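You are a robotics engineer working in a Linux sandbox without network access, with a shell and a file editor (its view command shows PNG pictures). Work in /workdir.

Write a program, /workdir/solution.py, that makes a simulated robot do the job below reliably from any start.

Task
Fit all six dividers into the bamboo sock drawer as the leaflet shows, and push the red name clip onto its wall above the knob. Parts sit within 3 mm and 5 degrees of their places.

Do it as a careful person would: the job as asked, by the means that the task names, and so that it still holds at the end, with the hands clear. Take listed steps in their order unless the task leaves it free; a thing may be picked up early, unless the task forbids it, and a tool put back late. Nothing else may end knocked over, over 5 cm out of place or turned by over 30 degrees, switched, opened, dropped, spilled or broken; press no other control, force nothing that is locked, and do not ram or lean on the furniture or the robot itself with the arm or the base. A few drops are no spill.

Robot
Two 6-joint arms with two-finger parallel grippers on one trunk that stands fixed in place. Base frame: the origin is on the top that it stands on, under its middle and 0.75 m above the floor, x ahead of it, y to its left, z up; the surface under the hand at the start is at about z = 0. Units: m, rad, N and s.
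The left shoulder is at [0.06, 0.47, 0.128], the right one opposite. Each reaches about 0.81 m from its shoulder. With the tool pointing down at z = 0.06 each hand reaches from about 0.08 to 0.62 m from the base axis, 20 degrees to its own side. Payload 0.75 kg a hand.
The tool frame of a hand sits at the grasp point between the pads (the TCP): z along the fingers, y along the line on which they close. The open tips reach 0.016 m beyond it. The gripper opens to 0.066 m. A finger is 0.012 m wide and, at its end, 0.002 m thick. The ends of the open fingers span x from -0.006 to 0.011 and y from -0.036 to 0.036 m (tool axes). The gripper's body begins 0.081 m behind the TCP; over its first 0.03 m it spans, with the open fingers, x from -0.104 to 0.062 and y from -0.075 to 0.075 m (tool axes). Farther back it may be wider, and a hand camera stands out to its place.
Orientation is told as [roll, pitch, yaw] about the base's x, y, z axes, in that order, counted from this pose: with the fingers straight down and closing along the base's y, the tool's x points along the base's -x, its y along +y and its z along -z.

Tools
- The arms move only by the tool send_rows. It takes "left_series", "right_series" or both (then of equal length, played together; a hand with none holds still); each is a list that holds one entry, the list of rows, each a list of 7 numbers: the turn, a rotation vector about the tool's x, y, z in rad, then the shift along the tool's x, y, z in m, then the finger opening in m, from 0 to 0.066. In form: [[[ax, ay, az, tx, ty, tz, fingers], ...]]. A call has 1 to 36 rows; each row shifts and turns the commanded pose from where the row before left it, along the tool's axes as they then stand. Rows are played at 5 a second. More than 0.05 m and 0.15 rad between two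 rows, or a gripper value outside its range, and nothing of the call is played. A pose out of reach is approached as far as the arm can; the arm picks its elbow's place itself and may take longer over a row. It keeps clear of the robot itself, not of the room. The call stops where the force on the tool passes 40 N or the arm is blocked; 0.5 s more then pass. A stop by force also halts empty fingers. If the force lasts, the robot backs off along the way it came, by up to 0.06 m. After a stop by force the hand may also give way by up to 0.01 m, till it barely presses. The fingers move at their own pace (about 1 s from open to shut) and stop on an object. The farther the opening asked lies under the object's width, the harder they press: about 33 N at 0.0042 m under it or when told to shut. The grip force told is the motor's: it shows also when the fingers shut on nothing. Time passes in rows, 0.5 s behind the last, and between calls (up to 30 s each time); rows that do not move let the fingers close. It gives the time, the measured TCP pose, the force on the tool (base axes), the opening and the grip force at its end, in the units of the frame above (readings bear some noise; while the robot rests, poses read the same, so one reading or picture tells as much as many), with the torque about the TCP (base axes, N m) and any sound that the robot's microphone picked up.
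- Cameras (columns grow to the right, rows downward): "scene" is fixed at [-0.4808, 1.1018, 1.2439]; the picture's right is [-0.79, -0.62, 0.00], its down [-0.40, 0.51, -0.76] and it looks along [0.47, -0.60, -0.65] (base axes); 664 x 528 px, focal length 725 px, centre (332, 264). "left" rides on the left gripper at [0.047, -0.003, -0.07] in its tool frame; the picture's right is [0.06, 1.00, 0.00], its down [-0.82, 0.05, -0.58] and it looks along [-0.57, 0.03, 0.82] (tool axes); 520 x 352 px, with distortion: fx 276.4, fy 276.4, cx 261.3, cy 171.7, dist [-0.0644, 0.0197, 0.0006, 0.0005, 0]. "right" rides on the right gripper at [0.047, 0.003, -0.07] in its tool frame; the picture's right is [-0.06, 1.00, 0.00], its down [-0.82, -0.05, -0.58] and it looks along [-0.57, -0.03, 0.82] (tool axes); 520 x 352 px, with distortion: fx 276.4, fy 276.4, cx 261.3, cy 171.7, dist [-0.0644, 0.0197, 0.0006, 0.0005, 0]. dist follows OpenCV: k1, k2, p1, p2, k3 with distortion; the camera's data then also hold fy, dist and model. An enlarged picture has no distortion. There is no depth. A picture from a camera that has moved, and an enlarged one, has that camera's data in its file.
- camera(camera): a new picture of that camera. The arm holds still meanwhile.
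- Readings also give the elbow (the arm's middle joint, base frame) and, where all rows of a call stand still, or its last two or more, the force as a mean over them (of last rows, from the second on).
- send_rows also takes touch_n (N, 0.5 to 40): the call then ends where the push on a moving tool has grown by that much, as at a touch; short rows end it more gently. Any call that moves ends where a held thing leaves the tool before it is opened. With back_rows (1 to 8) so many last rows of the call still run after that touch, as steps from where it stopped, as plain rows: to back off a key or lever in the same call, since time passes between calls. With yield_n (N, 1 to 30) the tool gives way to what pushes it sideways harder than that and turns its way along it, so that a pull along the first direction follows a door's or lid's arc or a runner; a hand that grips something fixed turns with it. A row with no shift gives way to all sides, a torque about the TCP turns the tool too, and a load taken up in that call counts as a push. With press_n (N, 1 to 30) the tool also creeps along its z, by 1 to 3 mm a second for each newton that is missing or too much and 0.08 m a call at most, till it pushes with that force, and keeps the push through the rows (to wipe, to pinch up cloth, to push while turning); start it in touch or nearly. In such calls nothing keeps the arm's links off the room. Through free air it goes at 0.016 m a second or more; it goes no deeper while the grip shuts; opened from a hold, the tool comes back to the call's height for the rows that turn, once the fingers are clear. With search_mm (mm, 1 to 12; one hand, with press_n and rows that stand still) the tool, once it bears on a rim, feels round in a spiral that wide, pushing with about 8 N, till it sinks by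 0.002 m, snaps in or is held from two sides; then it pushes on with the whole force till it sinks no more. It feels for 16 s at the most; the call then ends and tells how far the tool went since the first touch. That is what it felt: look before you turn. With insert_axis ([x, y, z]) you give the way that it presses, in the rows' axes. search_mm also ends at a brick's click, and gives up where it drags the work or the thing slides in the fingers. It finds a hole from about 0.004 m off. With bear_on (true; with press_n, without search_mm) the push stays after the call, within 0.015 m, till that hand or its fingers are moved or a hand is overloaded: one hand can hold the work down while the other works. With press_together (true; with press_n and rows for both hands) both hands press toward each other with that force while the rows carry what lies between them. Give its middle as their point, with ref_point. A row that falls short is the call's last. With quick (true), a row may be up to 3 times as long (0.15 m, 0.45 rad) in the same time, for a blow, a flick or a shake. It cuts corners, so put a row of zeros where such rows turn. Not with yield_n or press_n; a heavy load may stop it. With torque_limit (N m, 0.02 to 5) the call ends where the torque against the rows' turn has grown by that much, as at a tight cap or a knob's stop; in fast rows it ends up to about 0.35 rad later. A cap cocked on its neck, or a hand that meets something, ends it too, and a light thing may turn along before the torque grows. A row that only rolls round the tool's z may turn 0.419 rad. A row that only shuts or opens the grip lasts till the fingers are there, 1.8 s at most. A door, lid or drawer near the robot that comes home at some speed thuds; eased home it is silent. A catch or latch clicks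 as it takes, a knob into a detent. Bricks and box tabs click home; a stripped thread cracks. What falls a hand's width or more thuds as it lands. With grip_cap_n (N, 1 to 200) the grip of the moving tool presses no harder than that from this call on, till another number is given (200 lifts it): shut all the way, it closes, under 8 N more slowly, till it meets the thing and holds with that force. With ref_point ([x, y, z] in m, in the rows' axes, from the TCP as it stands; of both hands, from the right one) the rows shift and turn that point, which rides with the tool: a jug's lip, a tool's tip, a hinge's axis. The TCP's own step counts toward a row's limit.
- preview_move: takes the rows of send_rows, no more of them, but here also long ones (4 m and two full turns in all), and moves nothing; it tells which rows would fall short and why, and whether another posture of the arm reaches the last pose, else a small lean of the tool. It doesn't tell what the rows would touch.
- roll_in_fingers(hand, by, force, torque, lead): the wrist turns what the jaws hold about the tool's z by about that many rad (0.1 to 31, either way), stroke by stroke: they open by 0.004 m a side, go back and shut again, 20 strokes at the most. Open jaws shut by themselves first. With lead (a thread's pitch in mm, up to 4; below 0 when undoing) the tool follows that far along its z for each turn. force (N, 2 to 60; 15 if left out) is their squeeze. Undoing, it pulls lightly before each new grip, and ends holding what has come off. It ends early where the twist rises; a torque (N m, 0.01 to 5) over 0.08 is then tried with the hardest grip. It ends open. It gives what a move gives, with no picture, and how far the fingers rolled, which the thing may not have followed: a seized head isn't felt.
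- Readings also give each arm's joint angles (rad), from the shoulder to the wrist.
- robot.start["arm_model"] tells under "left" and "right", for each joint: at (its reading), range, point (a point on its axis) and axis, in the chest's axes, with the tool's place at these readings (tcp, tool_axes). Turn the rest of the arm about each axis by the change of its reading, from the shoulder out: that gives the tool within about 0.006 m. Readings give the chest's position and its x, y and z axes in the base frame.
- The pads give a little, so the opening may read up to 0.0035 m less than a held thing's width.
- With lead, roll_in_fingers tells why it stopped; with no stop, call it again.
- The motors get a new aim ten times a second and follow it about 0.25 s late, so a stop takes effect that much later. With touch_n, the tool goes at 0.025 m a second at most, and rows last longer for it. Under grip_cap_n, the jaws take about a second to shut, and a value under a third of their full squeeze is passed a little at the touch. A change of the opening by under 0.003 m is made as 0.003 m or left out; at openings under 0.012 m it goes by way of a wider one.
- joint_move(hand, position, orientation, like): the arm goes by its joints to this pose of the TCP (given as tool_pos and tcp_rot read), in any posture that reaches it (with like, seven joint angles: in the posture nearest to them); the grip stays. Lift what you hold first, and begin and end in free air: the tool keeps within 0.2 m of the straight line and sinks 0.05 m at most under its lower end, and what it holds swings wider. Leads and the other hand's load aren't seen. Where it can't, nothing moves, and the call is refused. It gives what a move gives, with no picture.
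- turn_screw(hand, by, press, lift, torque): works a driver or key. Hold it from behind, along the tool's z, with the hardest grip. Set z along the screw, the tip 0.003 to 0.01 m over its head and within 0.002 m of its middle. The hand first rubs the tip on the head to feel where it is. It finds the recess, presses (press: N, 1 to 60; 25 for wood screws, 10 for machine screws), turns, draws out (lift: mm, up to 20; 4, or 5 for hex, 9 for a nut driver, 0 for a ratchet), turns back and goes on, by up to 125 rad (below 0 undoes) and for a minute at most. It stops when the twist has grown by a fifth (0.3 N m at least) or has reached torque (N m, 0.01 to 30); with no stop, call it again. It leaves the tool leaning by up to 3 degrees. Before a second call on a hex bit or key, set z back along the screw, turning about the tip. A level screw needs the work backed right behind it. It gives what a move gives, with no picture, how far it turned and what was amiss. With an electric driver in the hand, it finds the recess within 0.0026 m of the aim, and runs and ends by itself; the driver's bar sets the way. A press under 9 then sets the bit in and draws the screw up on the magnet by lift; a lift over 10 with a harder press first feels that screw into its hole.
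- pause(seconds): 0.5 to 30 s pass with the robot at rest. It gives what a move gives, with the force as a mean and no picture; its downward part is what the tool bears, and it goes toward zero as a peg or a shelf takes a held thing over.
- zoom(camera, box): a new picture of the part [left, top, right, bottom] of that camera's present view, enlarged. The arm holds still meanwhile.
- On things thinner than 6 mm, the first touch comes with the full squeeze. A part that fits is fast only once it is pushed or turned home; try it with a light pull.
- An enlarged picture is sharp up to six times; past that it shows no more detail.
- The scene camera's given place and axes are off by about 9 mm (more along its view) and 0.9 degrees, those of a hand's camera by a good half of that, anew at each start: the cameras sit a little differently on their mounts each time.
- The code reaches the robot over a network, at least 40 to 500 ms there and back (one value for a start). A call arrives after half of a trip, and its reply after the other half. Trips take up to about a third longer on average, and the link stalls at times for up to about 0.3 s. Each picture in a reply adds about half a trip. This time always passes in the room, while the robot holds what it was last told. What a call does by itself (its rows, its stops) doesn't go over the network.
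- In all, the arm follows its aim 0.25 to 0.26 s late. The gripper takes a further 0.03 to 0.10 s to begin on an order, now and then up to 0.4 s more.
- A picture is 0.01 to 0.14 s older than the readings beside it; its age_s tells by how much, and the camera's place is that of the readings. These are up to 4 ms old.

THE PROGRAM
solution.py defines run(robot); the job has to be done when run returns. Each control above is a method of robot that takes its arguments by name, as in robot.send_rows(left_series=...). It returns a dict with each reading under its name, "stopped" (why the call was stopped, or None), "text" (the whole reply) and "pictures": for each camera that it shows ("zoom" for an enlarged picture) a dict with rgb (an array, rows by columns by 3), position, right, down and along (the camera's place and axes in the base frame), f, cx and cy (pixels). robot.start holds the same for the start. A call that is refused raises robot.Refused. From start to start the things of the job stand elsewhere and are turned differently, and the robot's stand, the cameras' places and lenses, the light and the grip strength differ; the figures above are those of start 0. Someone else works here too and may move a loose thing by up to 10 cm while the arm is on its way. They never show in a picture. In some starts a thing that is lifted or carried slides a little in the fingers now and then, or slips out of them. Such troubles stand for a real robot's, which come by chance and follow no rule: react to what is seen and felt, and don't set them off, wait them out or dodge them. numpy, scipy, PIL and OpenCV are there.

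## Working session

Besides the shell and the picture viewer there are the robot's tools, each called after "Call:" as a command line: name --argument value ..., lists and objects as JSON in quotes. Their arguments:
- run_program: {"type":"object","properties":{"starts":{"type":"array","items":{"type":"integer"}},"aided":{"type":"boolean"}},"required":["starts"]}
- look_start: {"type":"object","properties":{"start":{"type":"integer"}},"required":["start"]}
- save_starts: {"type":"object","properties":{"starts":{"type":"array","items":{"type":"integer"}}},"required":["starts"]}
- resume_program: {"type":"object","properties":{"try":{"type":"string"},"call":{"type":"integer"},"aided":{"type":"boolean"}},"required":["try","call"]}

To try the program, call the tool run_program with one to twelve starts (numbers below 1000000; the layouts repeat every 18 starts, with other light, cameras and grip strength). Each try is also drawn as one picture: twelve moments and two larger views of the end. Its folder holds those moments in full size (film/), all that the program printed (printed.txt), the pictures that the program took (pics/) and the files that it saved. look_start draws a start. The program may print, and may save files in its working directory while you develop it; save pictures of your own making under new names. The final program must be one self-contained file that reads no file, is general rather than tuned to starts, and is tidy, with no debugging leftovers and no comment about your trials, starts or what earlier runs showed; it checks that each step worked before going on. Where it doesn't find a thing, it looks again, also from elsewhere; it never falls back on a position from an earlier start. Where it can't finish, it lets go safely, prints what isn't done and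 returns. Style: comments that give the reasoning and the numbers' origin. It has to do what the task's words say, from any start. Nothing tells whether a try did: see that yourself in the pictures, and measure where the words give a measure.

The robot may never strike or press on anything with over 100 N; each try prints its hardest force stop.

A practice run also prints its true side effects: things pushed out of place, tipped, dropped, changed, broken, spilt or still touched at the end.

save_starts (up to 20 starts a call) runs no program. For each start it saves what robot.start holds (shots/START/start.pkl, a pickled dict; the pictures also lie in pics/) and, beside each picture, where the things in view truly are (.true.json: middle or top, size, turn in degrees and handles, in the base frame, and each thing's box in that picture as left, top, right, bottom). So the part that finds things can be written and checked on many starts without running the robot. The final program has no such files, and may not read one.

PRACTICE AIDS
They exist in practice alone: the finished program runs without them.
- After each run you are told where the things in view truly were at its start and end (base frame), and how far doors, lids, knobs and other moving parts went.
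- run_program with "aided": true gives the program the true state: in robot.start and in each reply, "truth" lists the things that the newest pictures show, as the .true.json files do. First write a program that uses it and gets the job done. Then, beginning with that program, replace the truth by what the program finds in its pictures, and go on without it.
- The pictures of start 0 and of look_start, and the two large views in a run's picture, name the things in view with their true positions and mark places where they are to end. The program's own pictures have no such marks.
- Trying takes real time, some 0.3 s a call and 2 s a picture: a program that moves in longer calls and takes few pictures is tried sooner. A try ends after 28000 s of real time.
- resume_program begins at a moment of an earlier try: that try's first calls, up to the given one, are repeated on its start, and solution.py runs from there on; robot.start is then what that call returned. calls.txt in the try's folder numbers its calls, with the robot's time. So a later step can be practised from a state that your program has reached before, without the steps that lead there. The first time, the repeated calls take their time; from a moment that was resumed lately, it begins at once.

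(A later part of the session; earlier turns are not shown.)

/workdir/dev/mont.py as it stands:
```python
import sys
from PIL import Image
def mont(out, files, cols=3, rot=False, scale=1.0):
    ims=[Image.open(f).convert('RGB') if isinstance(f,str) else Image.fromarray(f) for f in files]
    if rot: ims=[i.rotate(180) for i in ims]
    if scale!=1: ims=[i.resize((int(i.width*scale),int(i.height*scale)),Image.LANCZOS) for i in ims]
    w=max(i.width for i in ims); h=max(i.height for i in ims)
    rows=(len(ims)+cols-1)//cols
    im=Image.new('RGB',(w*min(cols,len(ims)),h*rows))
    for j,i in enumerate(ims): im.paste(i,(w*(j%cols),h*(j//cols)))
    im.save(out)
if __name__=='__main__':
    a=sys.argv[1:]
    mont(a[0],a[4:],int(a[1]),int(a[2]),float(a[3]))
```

View /workdir/pics/a.png

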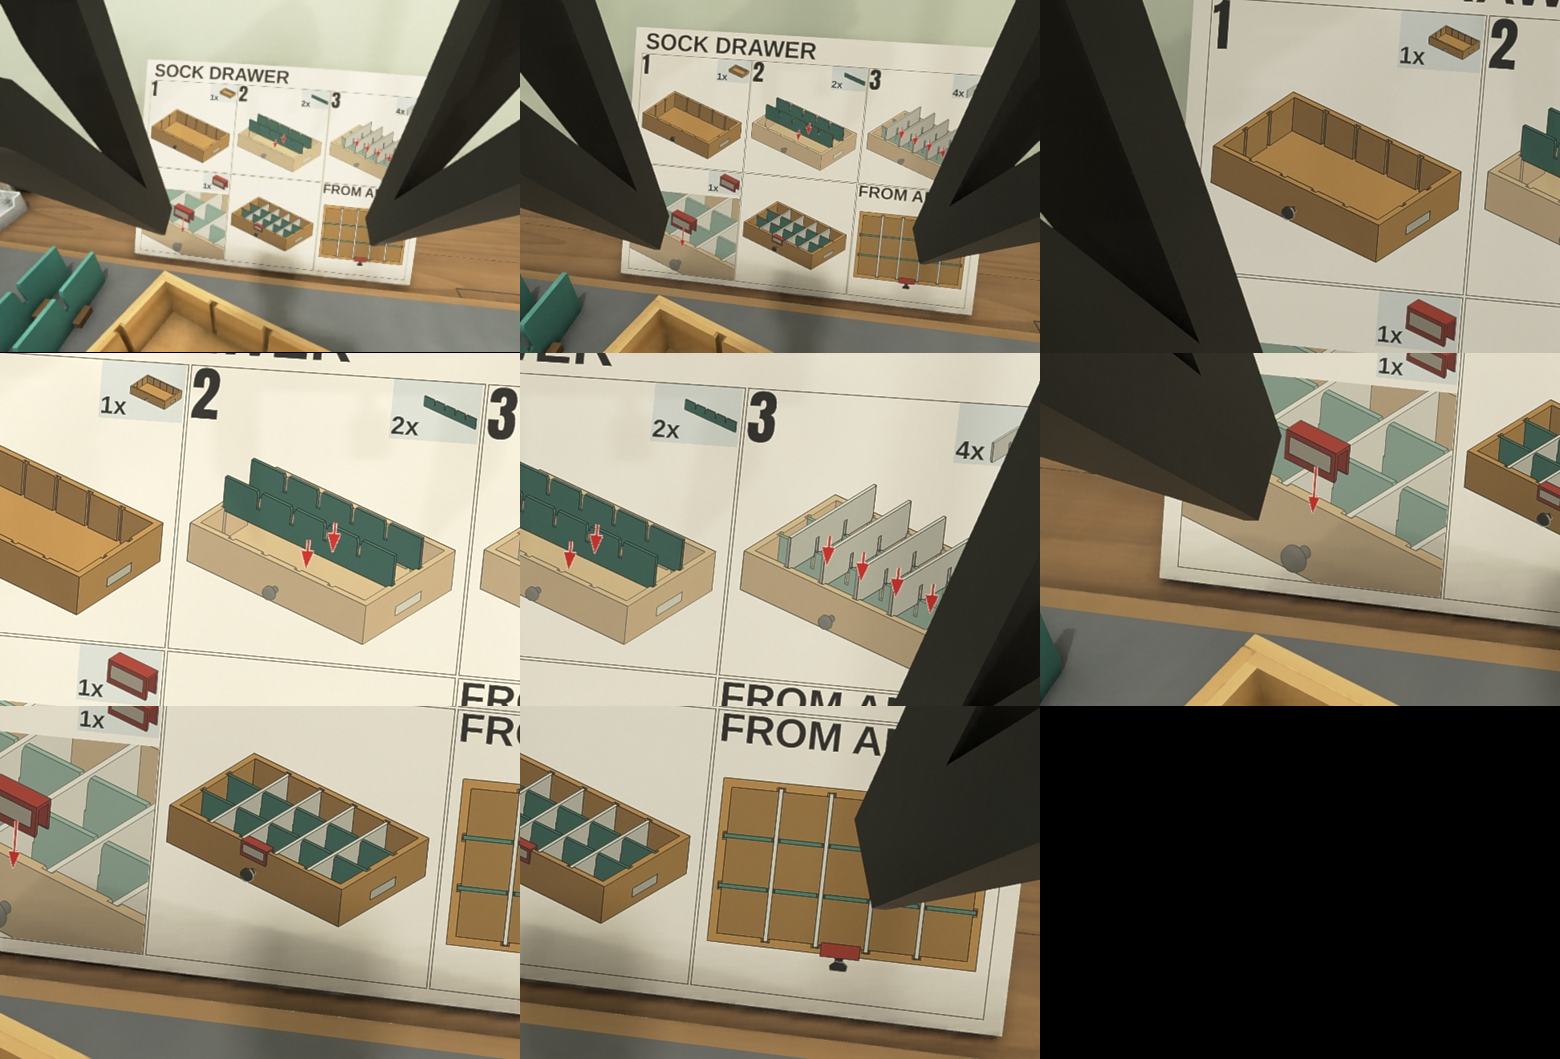

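View /workdir/pics/b.png

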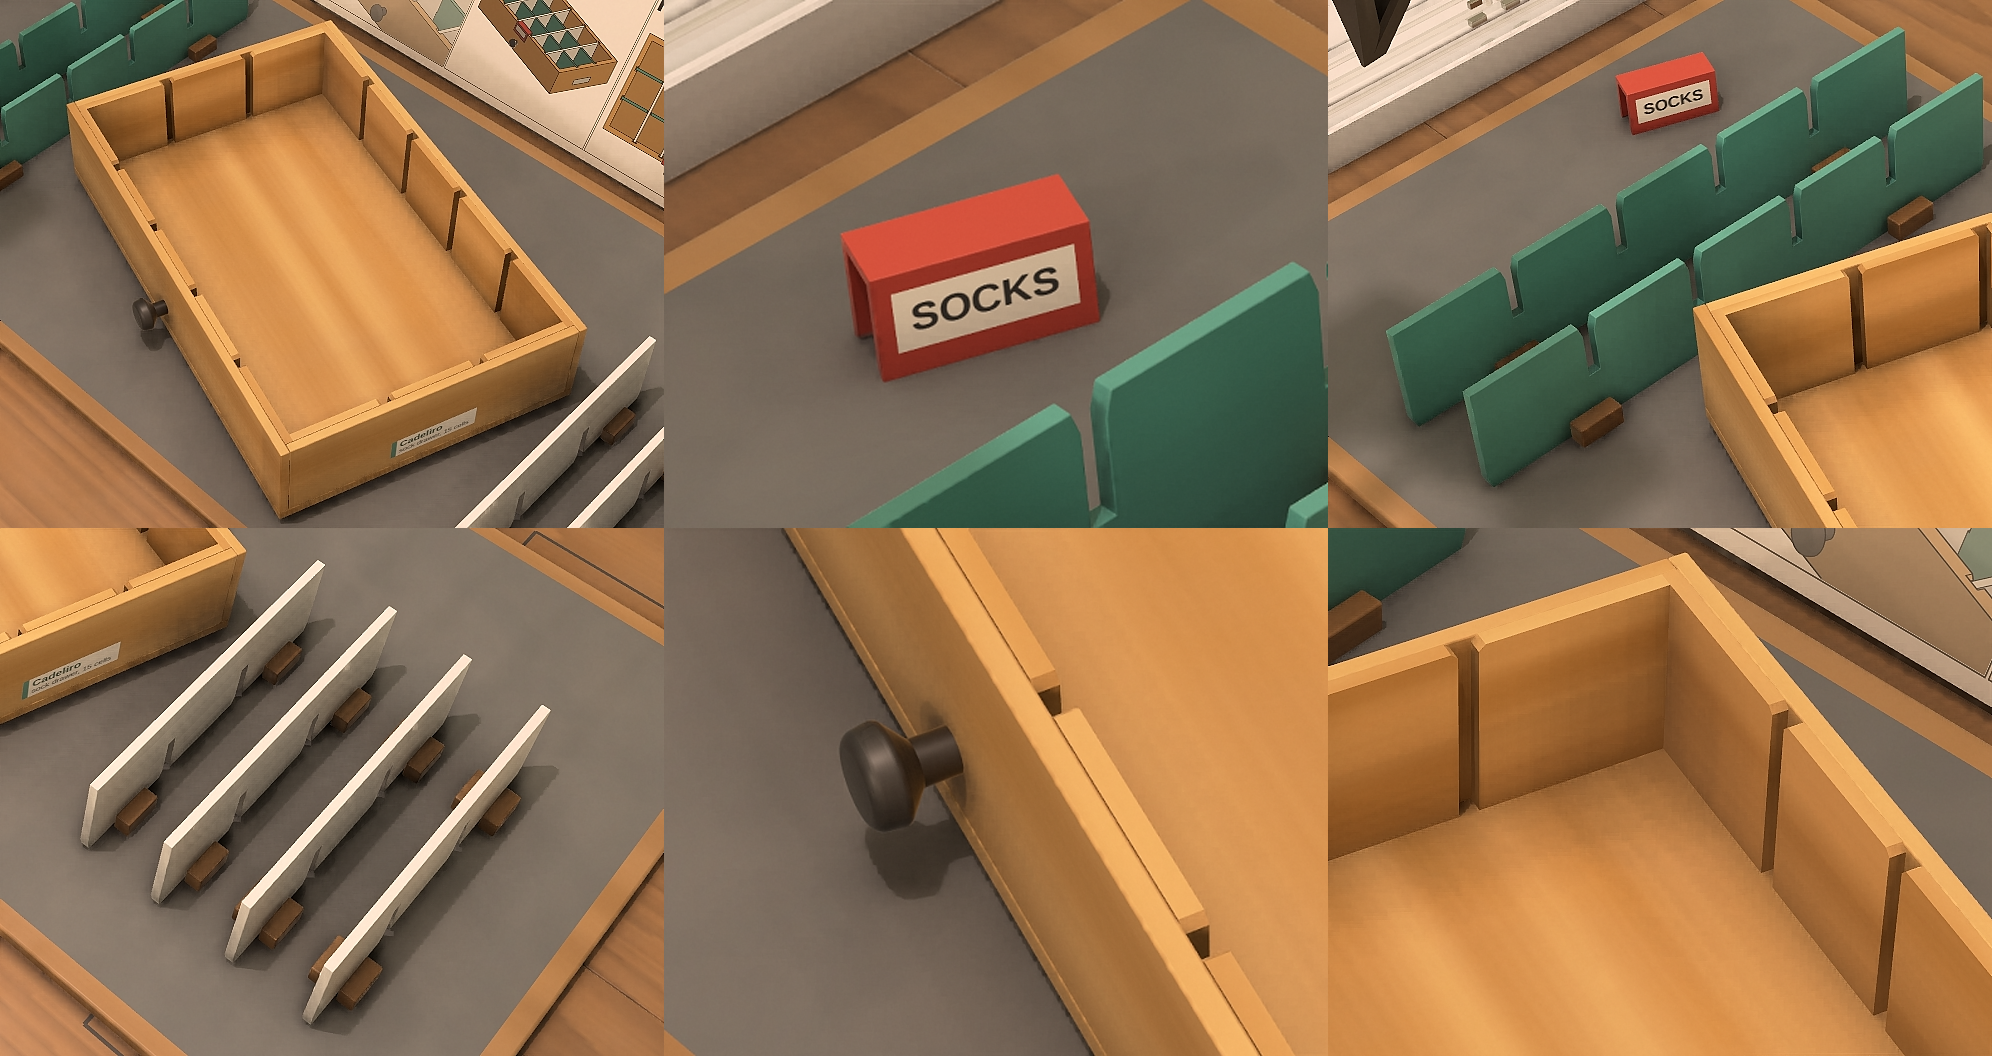

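```bash
cd /workdir; cat > dev/rec.py <<'EOF'
"""Development only: records every call and reply."""
import pickle, numpy as np
class Rec:
    def __init__(s, robot):
        s._r=robot; s.start=robot.start; s.Refused=robot.Refused; s.n=0
        s._f=open('log.pkl','wb'); s._dump('start',{},robot.start)
    def _dump(s,name,kw,r):
        d=dict(r)
        if 'pictures' in d:
            d['pictures']={c:{k:v for k,v in p.items() if k!='rgb'} for c,p in r['pictures'].items()}
        pickle.dump((s.n,name,kw,d),s._f); s._f.flush()
    def __getattr__(s,name):
        f=getattr(s._r,name)
        def g(**kw):
            s.n+=1
            try: r=f(**kw)
            except s.Refused as e:
                s._dump(name,kw,{'refused':str(e)}); raise
            s._dump(name,kw,r)
            for c,p in r.get('pictures',{}).items():
                p['n']=s.n
            return r
        return g
def load(d):
    out=[]
    with open(d+'/log.pkl','rb') as f:
        while True:
            try: out.append(pickle.load(f))
            except EOFError: break
    return out
EOF
cat > solution.py <<'EOF'
import numpy as np, sys, time
sys.path.insert(0,'/workdir/dev')
from rec import Rec
def run(robot):
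    robot=Rec(robot)
    def show(tag,r,h='left'):
        print(tag, r['time'], r[h+'_tool_pos'], r[h+'_tcp_rot'], r[h+'_contact_force'], r[h+'_joint angles'], r[h+'_grip_width'], r['stopped'])
    r=robot.joint_move(hand='right', position=[0.25,-0.42,0.25], orientation=[0,0,0])
    r=robot.joint_move(hand='left', position=[0.36,0.11,0.16], orientation=[0,0,0]); show('jm',r)
    t=time.time()
    for i in range(3):
        r=robot.send_rows(left_series=[[[0,0,0,0,0,0,0.066]]]); show('zero',r)
    print(r['text'])
    r=robot.pause(seconds=5); show('pause',r)
    r=robot.pause(seconds=10); show('pause',r)
    for ax in (3,4,5):
        for sgn in (1,-1):
            for i in range(8):
                row=[0,0,0,0,0,0,0.066]; row[ax]=sgn*0.001
                r=robot.send_rows(left_series=[[row]]); show(f'ax{ax} {sgn}',r)
    print('real',time.time()-t)
    r=robot.send_rows(left_series=[[[0,0,0,0,0,-0.02,0.066]]*4]); show('up',r)
    r=robot.send_rows(left_series=[[[0,0,0,0,0,0.02,0.066]]*4]); show('down',r)
    r=robot.pause(seconds=2); show('pause',r)
    r=robot.pause(seconds=10); show('pause',r)
    r=robot.preview_move(left_series=[[[0,0,0,0,0,0.02,0.066]]*4]); print(r)
    r=robot.preview_move(left_series=[[[0,0,0,-0.2,0,0.0,0.066]]*4]); print(r)
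EOF
```

```text
(no output)
```

Call:
run_program --starts '[2]' --aided true

```text
start 2: the program ran to its end; ended at 86 s after 61 calls; force stops 0; side effects: none; picture: runs/004_start2/film.png
truly, at the start (base frame, m): bamboo sock drawer middle [0.364, 0.107, 0.045], turned -110.0 degrees; long divider middle [0.392, 0.39, 0.038], turned 0.0 degrees; long divider middle [0.392, 0.335, 0.038], turned 0.0 degrees; short divider middle [0.352, -0.115, 0.038], turned 0.0 degrees; short divider middle [0.352, -0.16, 0.038], turned 0.0 degrees; short divider middle [0.352, -0.205, 0.038], turned 0.0 degrees; short divider middle [0.352, -0.25, 0.038], turned 0.0 degrees; red name clip middle [0.468, 0.482, 0.022], turned 160.0 degrees; grey work board middle [0.392, 0.11, 0.01], turned -90.0 degrees; sock drawer leaflet middle [0.704, 0.11, 0.133], turned -90.0 degrees; base tier left door middle [0.331, 0.587, 0.121], turned to 0.0 degrees (shut 0.0, open 150.0)
truly, at the end (base frame, m): bamboo sock drawer middle [0.364, 0.107, 0.045], turned -110.0 degrees; long divider middle [0.392, 0.39, 0.038], turned 0.0 degrees; long divider middle [0.392, 0.335, 0.038], turned 0.0 degrees; short divider middle [0.352, -0.115, 0.038], turned 0.0 degrees; short divider middle [0.352, -0.16, 0.038], turned 0.0 degrees; short divider middle [0.352, -0.205, 0.038], turned 0.0 degrees; short divider middle [0.352, -0.25, 0.038], turned 0.0 degrees; red name clip middle [0.468, 0.482, 0.022], turned 160.0 degrees; grey work board middle [0.392, 0.11, 0.01], turned -90.0 degrees; sponge middle [0.26, -0.57, 0.016]; sock drawer leaflet middle [0.704, 0.11, 0.133], turned -90.0 degrees; marker pen middle [0.35, -0.77, 0.009], turned -15.0 degrees
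truly, parts that move: base tier left door turns from 0 (shut) to 150 (open) degrees: 0 at the start, 0 to 0 on the way, 0 at the end
0.038], 'size': [0.195, 0.005, 0.058], 'yaw': 0.0, 'tilt': 0, 'foot_top_z': [0.009, 0.067]}, {'name': 'short divider', 'centre': [0.352, -0.25, 0.038], 'size': [0.195, 0.005, 0.058], 'yaw': 0.0, 'tilt': 0, 'foot_top_z': [0.009, 0.067]}, {'name': 'red name clip', 'centre': [0.468, 0.482, 0.022], 'size': [0.048, 0.018, 0.026], 'yaw': 160.0, 'tilt': 0, 'foot_top_z': [0.009, 0.035]}, {'name': 'grey work board', 'centre': [0.392, 0.11, 0.01], 'size': [0.88, 0.4, 0.02], 'yaw': -90.0, 'tilt': 0, 'foot_top_z': [0.0, 0.02]}, {'name': 'sock drawer leaflet', 'centre': [0.704, 0.11, 0.133], 'size': [0.42, 0.193, 0.265], 'yaw': -90.0, 'tilt': 0, 'foot_top_z': [0.0, 0.265]}], 'pictures': {}}
{'stopped': None, 'text': 'left hand would fall short: row 1, 2, 3, 4 (row 1: the arm is stretched; short by 0.072 m and 0.0 rad; no clear posture reaches the last pose from here)', 'left hand would fall short': 'row 1, 2, 3, 4 (row 1: the arm is stretched; short by 0.072 m and 0.0 rad; no clear posture reaches the last pose from here)', 'truth': [{'name': 'bamboo sock drawer', 'centre': [0.364, 0.107, 0.045], 'size': [0.33, 0.23, 0.072], 'yaw': -110.0, 'tilt': 0, 'foot_top_z': [0.009, 0.081]}, {'name': 'long divider', 'centre': [0.392, 0.39, 0.038], 'size': [0.315, 0.005, 0.058], 'yaw': 0.0, 'tilt': 0, 'foot_top_z': [0.009, 0.067]}, {'name': 'long divider', 'centre': [0.392, 0.335, 0.038], 'size': [0.315, 0.005, 0.058], 'yaw': 0.0, 'tilt': 0, 'foot_top_z': [0.009, 0.067]}, {'name': 'short divider', 'centre': [0.352, -0.115, 0.038], 'size': [0.195, 0.005, 0.058], 'yaw': 0.0, 'tilt': 0, 'foot_top_z': [0.009, 0.067]}, {'name': 'short divider', 'centre': [0.352, -0.16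, 0.038], 'size': [0.195, 0.005, 0.058], 'yaw': 0.0, 'tilt': 0, 'foot_top_z': [0.009, 0.067]}, {'name': 'short divider', 'centre': [0.352, -0.205, 0.038], 'size': [0.195, 0.005, 0.058], 'yaw': 0.0, 'tilt': 0, 'foot_top_z': [0.009, 0.067]}, {'name': 'short divider', 'centre': [0.352, -0.25, 0.038], 'size': [0.195, 0.005, 0.058], 'yaw': 0.0, 'tilt': 0, 'foot_top_z': [0.009, 0.067]}, {'name': 'red name clip', 'centre': [0.468, 0.482, 0.022], 'size': [0.048, 0.018, 0.026], 'yaw': 160.0, 'tilt': 0, 'foot_top_z': [0.009, 0.035]}, {'name': 'grey work board', 'centre': [0.392, 0.11, 0.01], 'size': [0.88, 0.4, 0.02], 'yaw': -90.0, 'tilt': 0, 'foot_top_z': [0.0, 0.02]}, {'name': 'sock drawer leaflet', 'centre': [0.704, 0.11, 0.133], 'size': [0.42, 0.193, 0.265], 'yaw': -90.0, 'tilt': 0, 'foot_top_z': [0.0, 0.265]}], 'pictures': {}}
```

```bash
cd /workdir/runs; cut -c1-420 $(ls -d */ | tail -1)printed.txt | grep -v "^right\|^chest"
```

```text
jm 3.2 [0.3561, 0.1127, 0.1539] [0.018, 0.016, 0.0] [-2.8, 4.8, -1.6] [0.878, 0.393, 0.0, 1.274, 0.002, 1.497, 0.876] 0.0661 None
zero 4.2 [0.3569, 0.1124, 0.1532] [0.018, 0.014, 0.0] [-2.5, 4.8, -1.4] [0.878, 0.396, 0.0, 1.271, 0.002, 1.497, 0.876] 0.0661 None
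zero 5.1 [0.3571, 0.1122, 0.1533] [0.016, 0.014, 0.0] [-2.2, 2.0, -0.7] [0.878, 0.396, 0.0, 1.271, 0.002, 1.497, 0.876] 0.0661 None
zero 6.1 [0.3572, 0.1121, 0.1534] [0.016, 0.014, 0.0] [-2.4, 2.8, -0.2] [0.878, 0.396, 0.0, 1.269, 0.002, 1.497, 0.876] 0.0661 None
time: 6.1
left_tool_pos: [0.3572, 0.1121, 0.1534]
left_tcp_rot: [0.016, 0.014, 0.0]
left_contact_force: [-2.4, 2.8, -0.2]
left_mean force: [-2.88, 3.09, -0.81]
left_wrist_torque: [0.06, 0.09, 0.01]
left_grip_width: 0.0661
left_grip_force: 0.1
left_joint angles: [0.878, 0.396, 0.0, 1.269, 0.002, 1.497, 0.876]
left_elbow: [0.169, 0.339, 0.382]
left joints allow a turn about the tool's z of: [3.84, -2.094]
pause 11.8 [0.3581, 0.1115, 0.1537] [0.014, 0.012, 0.0] [-1.4, 1.7, -0.3] [0.876, 0.398, 0.0, 1.267, 0.002, 1.496, 0.876] 0.0661 None
pause 22.6 [0.3587, 0.1112, 0.1532] [0.014, 0.01, 0.0] [-1.2, 1.3, 0.5] [0.876, 0.4, 0.0, 1.265, 0.0, 1.494, 0.876] 0.0661 None
ax3 1 23.6 [0.3587, 0.1112, 0.1531] [0.014, 0.01, 0.0] [1.3, -0.7, 0.3] [0.876, 0.4, 0.0, 1.265, 0.0, 1.494, 0.876] 0.0661 None
ax3 1 24.5 [0.3587, 0.1112, 0.1529] [0.014, 0.012, 0.0] [0.0, -0.5, 0.4] [0.876, 0.4, 0.0, 1.265, 0.0, 1.494, 0.876] 0.0661 None
ax3 1 25.5 [0.3581, 0.1107, 0.1527] [0.014, 0.012, 0.0] [3.6, -2.3, 2.4] [0.878, 0.4, 0.0, 1.267, 0.0, 1.494, 0.876] 0.0661 None
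ax3 1 26.4 [0.3574, 0.1107, 0.1525] [0.014, 0.012, -0.002] [2.2, -1.9, 2.1] [0.88, 0.4, 0.0, 1.267, 0.0, 1.494, 0.876] 0.0661 None
ax3 1 27.4 [0.3562, 0.1106, 0.1509] [0.017, 0.014, -0.002] [3.6, -3.3, 2.7] [0.881, 0.4, 0.0, 1.272, 0.0, 1.492, 0.88] 0.0661 None
ax3 1 28.4 [0.3552, 0.1103, 0.15] [0.017, 0.014, -0.002] [2.6, -2.7, 2.5] [0.883, 0.4, 0.0, 1.276, 0.0, 1.489, 0.88] 0.0661 None
ax3 1 29.4 [0.3542, 0.1103, 0.1489] [0.021, 0.017, -0.002] [3.3, -3.9, 1.7] [0.885, 0.4, 0.0, 1.281, 0.0, 1.487, 0.881] 0.0661 None
ax3 1 30.4 [0.3529, 0.1096, 0.1484] [0.019, 0.016, -0.002] [3.2, -3.4, 1.9] [0.888, 0.4, 0.0, 1.281, 0.0, 1.487, 0.885] 0.0661 None
ax3 -1 31.3 [0.3527, 0.1096, 0.1482] [0.019, 0.016, -0.002] [3.0, -2.9, 1.8] [0.888, 0.4, 0.0, 1.283, 0.0, 1.485, 0.885] 0.0661 None
ax3 -1 32.3 [0.3527, 0.1096, 0.1481] [0.021, 0.016, -0.002] [0.7, -0.9, -0.4] [0.888, 0.4, 0.0, 1.283, 0.0, 1.485, 0.885] 0.0661 None
ax3 -1 33.2 [0.3527, 0.1096, 0.1482] [0.019, 0.016, -0.002] [0.1, -0.6, -1.0] [0.888, 0.4, 0.0, 1.283, 0.0, 1.485, 0.885] 0.0661 None
ax3 -1 34.2 [0.3532, 0.1099, 0.1484] [0.019, 0.016, 0.0] [-1.2, 0.7, -1.5] [0.887, 0.4, 0.0, 1.283, 0.0, 1.485, 0.885] 0.0661 None
ax3 -1 35.2 [0.3541, 0.1102, 0.1485] [0.019, 0.016, 0.0] [-2.7, 3.7, -0.9] [0.885, 0.4, 0.0, 1.281, 0.0, 1.487, 0.885] 0.0661 None
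ax3 -1 36.2 [0.355, 0.1108, 0.149] [0.019, 0.016, 0.0] [-2.8, 3.1, -1.9] [0.883, 0.4, 0.0, 1.281, 0.0, 1.487, 0.881] 0.0661 None
ax3 -1 37.1 [0.3563, 0.1103, 0.1509] [0.015, 0.014, 0.0] [-3.9, 3.9, -1.9] [0.881, 0.4, 0.0, 1.274, 0.0, 1.489, 0.88] 0.0661 None
ax3 -1 38.1 [0.3571, 0.1109, 0.151] [0.016, 0.012, 0.0] [-3.7, 3.4, -2.7] [0.88, 0.4, 0.0, 1.272, 0.0, 1.491, 0.878] 0.0661 None
ax4 1 39.0 [0.3578, 0.1114, 0.1512] [0.016, 0.012, 0.0] [-3.2, 4.7, -2.0] [0.878, 0.4, 0.0, 1.272, 0.0, 1.491, 0.876] 0.0661 None
ax4 1 40.0 [0.3583, 0.1118, 0.1513] [0.016, 0.012, 0.0] [-2.2, 1.5, -1.2] [0.876, 0.4, 0.0, 1.271, 0.0, 1.491, 0.874] 0.0661 None
ax4 1 41.0 [0.3588, 0.1122, 0.1513] [0.016, 0.012, 0.0] [-0.8, 0.3, -0.3] [0.874, 0.4, 0.0, 1.271, 0.0, 1.491, 0.874] 0.0661 None
ax4 1 42.0 [0.3592, 0.1125, 0.1513] [0.016, 0.012, 0.0] [1.7, -2.9, 1.1] [0.874, 0.4, 0.0, 1.271, 0.0, 1.491, 0.873] 0.0661 None
ax4 1 42.9 [0.3587, 0.1137, 0.1495] [0.019, 0.016, 0.0] [3.2, -3.9, 1.5] [0.873, 0.4, 0.0, 1.278, 0.0, 1.491, 0.871] 0.0661 None
ax4 1 43.9 [0.359, 0.1141, 0.1493] [0.019, 0.016, 0.0] [3.6, -4.5, 1.0] [0.871, 0.4, 0.0, 1.278, 0.0, 1.491, 0.871] 0.0661 None
ax4 1 44.9 [0.3587, 0.1154, 0.1476] [0.023, 0.019, 0.0] [3.8, -4.1, 1.2] [0.871, 0.4, 0.0, 1.285, 0.0, 1.487, 0.869] 0.0661 None
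ax4 1 45.8 [0.3591, 0.1159, 0.1475] [0.023, 0.019, 0.0] [2.5, -4.2, 1.1] [0.869, 0.4, 0.0, 1.285, 0.0, 1.487, 0.869] 0.0661 None
ax4 -1 46.8 [0.3594, 0.1162, 0.1474] [0.023, 0.019, 0.0] [2.1, -4.2, 1.0] [0.869, 0.4, 0.0, 1.286, 0.0, 1.487, 0.867] 0.0661 None
ax4 -1 47.7 [0.3594, 0.1163, 0.1473] [0.023, 0.019, 0.0] [2.0, -1.4, 0.1] [0.869, 0.4, 0.0, 1.286, 0.0, 1.487, 0.867] 0.0661 None
ax4 -1 48.7 [0.3594, 0.1163, 0.1474] [0.023, 0.019, 0.0] [1.9, -2.3, -0.2] [0.869, 0.4, 0.0, 1.286, 0.0, 1.487, 0.867] 0.0661 None
ax4 -1 49.6 [0.359, 0.1159, 0.1475] [0.023, 0.019, -0.002] [-0.5, 0.3, -0.5] [0.869, 0.398, 0.0, 1.286, 0.0, 1.487, 0.867] 0.0661 None
ax4 -1 50.6 [0.3587, 0.1153, 0.1476] [0.021, 0.019, -0.002] [-1.5, 2.6, -2.6] [0.871, 0.398, 0.0, 1.286, 0.0, 1.487, 0.869] 0.0661 None
ax4 -1 51.6 [0.359, 0.1141, 0.1493] [0.017, 0.016, -0.001] [-4.0, 3.9, -2.7] [0.873, 0.398, 0.0, 1.281, 0.0, 1.487, 0.869] 0.0661 None
ax4 -1 52.5 [0.3591, 0.1136, 0.1498] [0.017, 0.014, -0.001] [-3.7, 4.6, -2.6] [0.873, 0.398, 0.0, 1.278, 0.0, 1.487, 0.871] 0.0661 None
ax4 -1 53.6 [0.359, 0.1134, 0.1502] [0.016, 0.014, -0.001] [-3.8, 4.3, -2.2] [0.873, 0.4, 0.0, 1.278, 0.0, 1.487, 0.871] 0.0661 None
ax5 1 54.5 [0.3587, 0.113, 0.1504] [0.016, 0.014, -0.001] [-3.0, 4.5, -1.1] [0.874, 0.4, 0.0, 1.276, 0.0, 1.487, 0.873] 0.0661 None
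ax5 1 55.5 [0.359, 0.1126, 0.1505] [0.016, 0.012, -0.002] [-2.5, 2.9, -0.2] [0.874, 0.4, 0.0, 1.276, 0.0, 1.487, 0.873] 0.0661 None
ax5 1 56.5 [0.3592, 0.1123, 0.1505] [0.014, 0.012, -0.002] [-2.1, 2.3, -0.9] [0.874, 0.4, 0.0, 1.274, 0.0, 1.487, 0.873] 0.0661 None
ax5 1 57.5 [0.3594, 0.1119, 0.1506] [0.012, 0.01, -0.002] [-1.6, 2.4, 0.2] [0.874, 0.4, 0.0, 1.274, 0.0, 1.484, 0.873] 0.0661 None
ax5 1 58.4 [0.3595, 0.1117, 0.1505] [0.012, 0.009, -0.002] [-0.9, 1.6, 1.7] [0.874, 0.4, 0.0, 1.274, 0.0, 1.482, 0.873] 0.0661 None
ax5 1 59.4 [0.36, 0.1111, 0.1502] [0.009, 0.007, -0.002] [-0.1, 1.2, 1.8] [0.874, 0.4, 0.0, 1.274, 0.0, 1.48, 0.873] 0.0661 None
ax5 1 60.4 [0.36, 0.1104, 0.1498] [0.007, 0.005, -0.002] [1.4, -1.5, 2.0] [0.874, 0.4, 0.0, 1.276, 0.0, 1.475, 0.873] 0.0661 None
ax5 1 61.3 [0.3602, 0.1101, 0.1495] [0.005, 0.005, -0.002] [1.2, -0.8, 2.1] [0.874, 0.401, 0.0, 1.276, 0.0, 1.473, 0.873] 0.0661 None
ax5 -1 62.3 [0.3604, 0.11, 0.1492] [0.005, 0.005, -0.002] [0.7, -0.8, 1.6] [0.874, 0.401, 0.0, 1.276, 0.0, 1.471, 0.873] 0.0661 None
ax5 -1 63.4 [0.3603, 0.1101, 0.1489] [0.007, 0.005, -0.002] [-0.3, -0.3, 1.1] [0.874, 0.401, 0.0, 1.278, 0.0, 1.473, 0.873] 0.0661 None
ax5 -1 64.3 [0.3602, 0.1103, 0.1487] [0.007, 0.007, -0.002] [-1.0, 1.3, 0.1] [0.874, 0.401, 0.0, 1.278, 0.0, 1.473, 0.873] 0.0661 None
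ax5 -1 65.3 [0.3593, 0.1115, 0.1489] [0.012, 0.011, -0.002] [-3.6, 4.2, -2.8] [0.874, 0.401, 0.0, 1.278, 0.0, 1.48, 0.873] 0.0661 None
ax5 -1 66.3 [0.3593, 0.1114, 0.149] [0.012, 0.011, -0.002] [-2.1, 3.0, -1.9] [0.874, 0.401, 0.0, 1.276, 0.0, 1.48, 0.873] 0.0661 None
ax5 -1 67.2 [0.359, 0.1119, 0.1492] [0.014, 0.012, -0.002] [-3.7, 4.6, -2.1] [0.874, 0.401, 0.0, 1.276, 0.0, 1.484, 0.873] 0.0661 None
ax5 -1 68.2 [0.3588, 0.1122, 0.1494] [0.016, 0.014, -0.002] [-3.7, 3.0, -1.9] [0.874, 0.401, 0.0, 1.274, 0.0, 1.487, 0.873] 0.0661 None
ax5 -1 69.2 [0.3589, 0.1122, 0.1509] [0.017, 0.014, -0.002] [-3.8, 3.9, -2.3] [0.874, 0.403, 0.0, 1.269, 0.0, 1.492, 0.873] 0.0661 None
real 45.53868103027344
up 70.7 [0.3595, 0.1107, 0.2318] [0.01, 0.009, -0.004] [-4.1, 5.6, -3.8] [0.876, 0.415, 0.0, 0.977, 0.0, 1.765, 0.873] 0.0661 None
down 72.3 [0.3605, 0.11, 0.1502] [0.02, 0.016, -0.002] [3.5, -3.0, 2.0] [0.876, 0.414, 0.0, 1.253, 0.0, 1.499, 0.873] 0.0661 None
pause 75.1 [0.3599, 0.1104, 0.1492] [0.02, 0.017, -0.002] [2.4, -3.4, 0.5] [0.876, 0.414, 0.0, 1.257, 0.0, 1.497, 0.873] 0.0661 None
pause 85.8 [0.3591, 0.1106, 0.1487] [0.021, 0.017, -0.004] [2.8, -0.6, 1.0] [0.876, 0.412, 0.0, 1.262, 0.0, 1.496, 0.873] 0.0661 None
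{'stopped': None, 'text': 'every row is in reach', 'every row is in reach': '', 'truth': [{'name': 'bamboo sock drawer', 'centre': [0.364, 0.107, 0.045], 'size': [0.33, 0.23, 0.072], 'yaw': -110.0, 'tilt': 0, 'foot_top_z': [0.009, 0.081]}, {'name': 'long divider', 'centre': [0.392, 0.39, 0.038], 'size': [0.315, 0.005, 0.058], 'yaw': 0.0, 'tilt': 0, 'foot_top_z': [0.009, 0.067]}, {'name': 'long divider', 'centre': [0.
{'stopped': None, 'text': 'left hand would fall short: row 1, 2, 3, 4 (row 1: the arm is stretched; short by 0.072 m and 0.0 rad; no clear posture reaches the last pose from here)', 'left hand would fall short': 'row 1, 2, 3, 4 (row 1: the arm is stretched; short by 0.072 m and 0.0 rad; no clear posture reaches the last pose from here)', 'truth': [{'name': 'bamboo sock drawer', 'centre': [0.364, 0.107, 0.045], 'size'
```

```bash
cd /workdir; cat > dev/base.py <<'EOF'
import numpy as np, cv2
from scipy.spatial.transform import Rotation as Rot
DOWN=np.diag([-1.,1.,-1.])
def pose(R=np.eye(3),p=(0,0,0)):
    T=np.eye(4); T[:3,:3]=R; T[:3,3]=p; return T
def inv(T): return pose(T[:3,:3].T,-T[:3,:3].T@T[:3,3])
def tool(p,rpy): return pose(Rot.from_euler('xyz',rpy).as_matrix()@DOWN,p)
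def rpy(T): return Rot.from_matrix(T[:3,:3]@DOWN).as_euler('xyz')
def reading(r,h): return tool(r[h+'_tool_pos'],r[h+'_tcp_rot'])
def rv(R): return Rot.from_matrix(R).as_rotvec()
def rm(v): return Rot.from_rotvec(v).as_matrix()
def campose(p):
    R=np.array([p['right'],p['down'],p['along']]).T
    u,_,vt=np.linalg.svd(R)
    return pose(u@vt,p['position'])
def apply(T,P): return np.asarray(P)@T[:3,:3].T+T[:3,3]
def proj(p,Pc):
    x,y=Pc[...,0]/Pc[...,2],Pc[...,1]/Pc[...,2]
    if 'dist' in p:
        k1,k2,p1,p2,k3=p['dist']; r2=x*x+y*y; k=1+r2*(k1+r2*(k2+r2*k3))
        x,y=x*k+2*p1*x*y+p2*(r2+2*x*x), y*k+p1*(r2+2*y*y)+2*p2*x*y
    return np.stack([p['f']*x+p['cx'],p.get('fy',p['f'])*y+p['cy']],-1)
def jm(robot,h,p,o):
    return robot.joint_move(hand=h,position=[float(x) for x in p],orientation=[float(x) for x in o])
def zoom_at(robot,cam,uv,k):
    W,H=(664,528) if cam=='scene' else (520,352)
    w,h=W/k,H/k
    l=min(max(uv[0]-w/2,0),W-w); t=min(max(uv[1]-h/2,0),H-h)
    return robot.zoom(camera=cam,box=[float(l),float(t),float(l+w),float(t+h)])
def loadpic(d,n):
    import glob,json
    from PIL import Image
    f=glob.glob(f'{d}/pics/{n:03d}_*.json')[0] if isinstance(n,int) else f'{d}/pics/{n}.json'
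    p=json.load(open(f)); p['rgb']=np.array(Image.open(f[:-4]+'png').convert('RGB'))
    return p
EOF
python3 - <<'EOF'
import re
s=open('/workdir/dev/rec.py').read()
s=s.replace("""            d['pictures']={c:{k:v for k,v in p.items() if k!='rgb'} for c,p in r['pictures'].items()}
""","""            d['pictures']={c:{k:v for k,v in p.items() if k!='rgb'} for c,p in r['pictures'].items()}
            for c,p in r['pictures'].items():
                f=f'pics/{s.n:03d}_{c}'
                if not os.path.exists(f+'.png') or s.n==0:
                    os.makedirs('pics',exist_ok=True)
                    cv2.imwrite(f'mine/{s.n:03d}_{c}.png',p['rgb'][...,::-1])
                else: cv2.imwrite(f'mine/{s.n:03d}_{c}.png',p['rgb'][...,::-1])
""").replace("import pickle,","import os, cv2, pickle,").replace("s.n=0\n","s.n=0; os.makedirs('mine',exist_ok=True)\n")
s=s.replace("""                f=f'pics/{s.n:03d}_{c}'
                if not os.path.exists(f+'.png') or s.n==0:
                    os.makedirs('pics',exist_ok=True)
                    cv2.imwrite(f'mine/{s.n:03d}_{c}.png',p['rgb'][...,::-1])
                else: cv2""","                cv2")
s+='''
def pics(d):
    out={}
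    for n,name,kw,r in load(d):
        for c,p in r.get('pictures',{}).items():
            p=dict(p); p['rgb']=cv2.imread(f'{d}/mine/{n:03d}_{c}.png')[...,::-1].copy(); p['cam']=kw.get('camera',c); p['n']=n
            out[n if n else c]=p
    return out
'''
open('/workdir/dev/rec.py','w').write(s)
EOF
cat > solution.py <<'EOF'
import numpy as np, sys, time
sys.path.insert(0,'/workdir/dev')
from rec import Rec
from base import *
def run(robot):
    robot=Rec(robot)
    def view(h,p,o,zooms=()):
        try: r=jm(robot,h,p,o)
        except robot.Refused as e: print('refused',p,o,e); return
        robot.pause(seconds=1)
        t=time.time()
        pic=robot.camera(camera=h)['pictures'][h]; print(h,p,o,robot.n,time.time()-t)
        for uv,k in zooms: zoom_at(robot,h,uv,k)
    view('right',[0.30,-0.18,0.2],[0,0.3,0],[((260,80),2.5)])
    view('right',[0.35,-0.33,0.11],[0,0,1.57],[((260,170),2.5)])
    view('right',[0.27,-0.33,0.09],[0,-0.2,1.57],[((260,170),2.5)])
    for yaw in (-0.35,1.22,2.79,-1.92):
        c,s=np.cos(yaw),np.sin(yaw)
        view('left',[0.373-0.05*c,0.104-0.05*s,0.27],[0,0.3,yaw])
        view('left',[0.373+0.0*c,0.104+0.0*s,0.13],[0,0,yaw],[((260,200),2.5)])
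        d=0.03 if abs(yaw+0.35)%3.14<0.1 else 0.09
        view('left',[0.373+d*c-0.031*s,0.104+d*s+0.031*c,0.105],[0,0,yaw],[((260,170),2.5),((260,240),2.5)])
        jm(robot,'left',[0.373,0.104,0.2],[0,0,yaw])
    view('left',[0.33,0.38,0.25],[0,0.3,0],[((260,80),2.5)])
    view('left',[0.43,0.482,0.12],[0,0,-0.35],[((260,120),3)])
    view('left',[0.40,0.46,0.12],[0,0,-1.57],[((260,170),2.5)])
    # the left hand as the right one sees it
    jm(robot,'left',[0.35,0.08,0.2],[0,0,0])
    jm(robot,'right',[0.3,-0.3,0.25],[0,0,1.57])
    view('right',[0.35,-0.12,0.24],[0,-0.9,1.57],[((260,170),2.5)])
    jm(robot,'left',[0.35,0.08,0.2],[0,0,1.57])
    view('right',[0.35,-0.12,0.24],[0,-0.9,1.57],[((260,170),2.5)])
    for w in (0.03,0.012,0.0):
        r=robot.send_rows(left_series=[[[0,0,0,0,0,0,w]]*2]); print(r['left_grip_width'])
        robot.camera(camera='left'); zoom_at(robot,'right',(260,170),2.5)
EOF
```

```text
(no output)
```

Call:
run_program --starts '[2]' --aided true

```text
start 2: the program ran to its end; ended at 105 s after 96 calls; force stops 0; side effects: none; picture: runs/005_start2/film.png
truly, at the start (base frame, m): bamboo sock drawer middle [0.364, 0.107, 0.045], turned -110.0 degrees; long divider middle [0.392, 0.39, 0.038], turned 0.0 degrees; long divider middle [0.392, 0.335, 0.038], turned 0.0 degrees; short divider middle [0.352, -0.115, 0.038], turned 0.0 degrees; short divider middle [0.352, -0.16, 0.038], turned 0.0 degrees; short divider middle [0.352, -0.205, 0.038], turned 0.0 degrees; short divider middle [0.352, -0.25, 0.038], turned 0.0 degrees; red name clip middle [0.468, 0.482, 0.022], turned 160.0 degrees; grey work board middle [0.392, 0.11, 0.01], turned -90.0 degrees; sock drawer leaflet middle [0.704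, 0.11, 0.133], turned -90.0 degrees; base tier left door middle [0.331, 0.587, 0.121], turned to 0.0 degrees (shut 0.0, open 150.0)
truly, at the end (base frame, m): bamboo sock drawer middle [0.364, 0.107, 0.045], turned -110.0 degrees; long divider middle [0.392, 0.39, 0.038], turned 0.0 degrees; long divider middle [0.392, 0.335, 0.038], turned 0.0 degrees; short divider middle [0.352, -0.115, 0.038], turned 0.0 degrees; short divider middle [0.352, -0.16, 0.038], turned 0.0 degrees; short divider middle [0.352, -0.205, 0.038], turned 0.0 degrees; short divider middle [0.352, -0.25, 0.038], turned 0.0 degrees; red name clip middle [0.468, 0.482, 0.022], turned 160.0 degrees; grey work board middle [0.392, 0.11, 0.01], turned -90.0 degrees; sock drawer leaflet middle [0.704, 0.11, 0.133], turned -90.0 degrees
truly, parts that move: base tier left door turns from 0 (shut) to 150 (open) degrees: 0 at the start, 0 to 0 on the way, 0 at the end; base tier door frame turns from 0 (shut) to 90 (open) degrees: 90 at the start, 90 to 90 on the way, 90 at the end; base tier right door turns from 0 (shut) to 150 (open) degrees: 0 at the start, 0 to 0 on the way, 0 at the end; base tier left side panel turns from 0 (shut) to 90 (open) degrees: 90 at the start, 90 to 90 on the way, 90 at the end; base tier right side panel turns from 0 (shut) to 90 (open) degrees: 90 at the start, 90 to 90 on the way, 90 at the end
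right [0.3, -0.18, 0.2] [0, 0.3, 0] 3 0.9539012908935547
right [0.35, -0.33, 0.11] [0, 0, 1.57] 7 0.7550323009490967
right [0.27, -0.33, 0.09] [0, -0.2, 1.57] 11 1.470588207244873
left [np.float64(0.326031364357631), np.float64(0.12114489037277257), 0.27] [0, 0.3, -0.35] 15 0.9358599185943604
left [np.float64(0.373), np.float64(0.104), 0.13] [0, 0, -0.35] 18 0.7052075862884521
left [np.float64(0.41181101341654036), np.float64(0.1228336198746052), 0.105] [0, 0, -0.35] 22 1.1759450435638428
left [np.float64(0.35581771268419765), np.float64(0.057045032184046614), 0.27] [0, 0.3, 1.22] 28 1.1348979473114014
left [np.float64(0.373), np.float64(0.104), 0.13] [0, 0, 1.22] 31 0.902686357498169
left [np.float64(0.3748160371225531), np.float64(0.19917196020451353), 0.105] [0, 0, 1.22] 35 0.7142975330352783
left [np.float64(0.4199412702136868), np.float64(0.08678032663708049), 0.27] [0, 0.3, 2.79] 41 0.821033239364624
left [np.float64(0.373), np.float64(0.104), 0.13] [0, 0, 2.79] 44 1.1996984481811523
left [np.float64(0.33415904038677785), np.float64(0.08522821648526588), 0.105] [0, 0, 2.79] 48 0.8358681201934814
left [np.float64(0.3901074825575449), np.float64(0.15098227368426625), 0.27] [0, 0.3, -1.92] 54 1.0180213451385498
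left [np.float64(0.373), np.float64(0.104), 0.13] [0, 0, -1.92] 57 0.8587849140167236
left [np.float64(0.37133554108066424), np.float64(0.008825268182642917), 0.105] [0, 0, -1.92] 61 1.166548252105713
left [0.33, 0.38, 0.25] [0, 0.3, 0] 67 1.4302878379821777
left [0.43, 0.482, 0.12] [0, 0, -0.35] 71 0.8765790462493896
left [0.4, 0.46, 0.12] [0, 0, -1.57] 75 0.6943941116333008
right [0.35, -0.12, 0.24] [0, -0.9, 1.57] 81 1.344214916229248
right [0.35, -0.12, 0.24] [0, -0.9, 1.57] 86 1.2911641597747803
0.0301
0.0121
0.0
```

```bash
cd /workdir/runs/005_start2/mine; ls | tr '\n' ' '; python3 /workdir/dev/mont.py /workdir/pics/a.png 4 1 0.95 003* 007* 008* 012* 015* 018* 019* 023* 024* 028* 035* 036* 037* 041* 049* 054*;  python3 /workdir/dev/mont.py /workdir/pics/b.png 4 1 0.95 067* 068* 071* 072* 075* 076* 081* 082* 086* 087* 089* 090* 092* 093* 095* 096*
```

```text
000_left.png 000_right.png 000_scene.png 003_right.png 004_zoom.png 007_right.png 008_zoom.png 011_right.png 012_zoom.png 015_left.png 018_left.png 019_zoom.png 022_left.png 023_zoom.png 024_zoom.png 028_left.png 031_left.png 032_zoom.png 035_left.png 036_zoom.png 037_zoom.png 041_left.png 044_left.png 045_zoom.png 048_left.png 049_zoom.png 050_zoom.png 054_left.png 057_left.png 058_zoom.png 061_left.png 062_zoom.png 063_zoom.png 067_left.png 068_zoom.png 071_left.png 072_zoom.png 075_left.png 076_zoom.png 081_right.png 082_zoom.png 086_right.png 087_zoom.png 089_left.png 090_zoom.png 092_left.png 093_zoom.png 095_left.png 096_zoom.png 
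```

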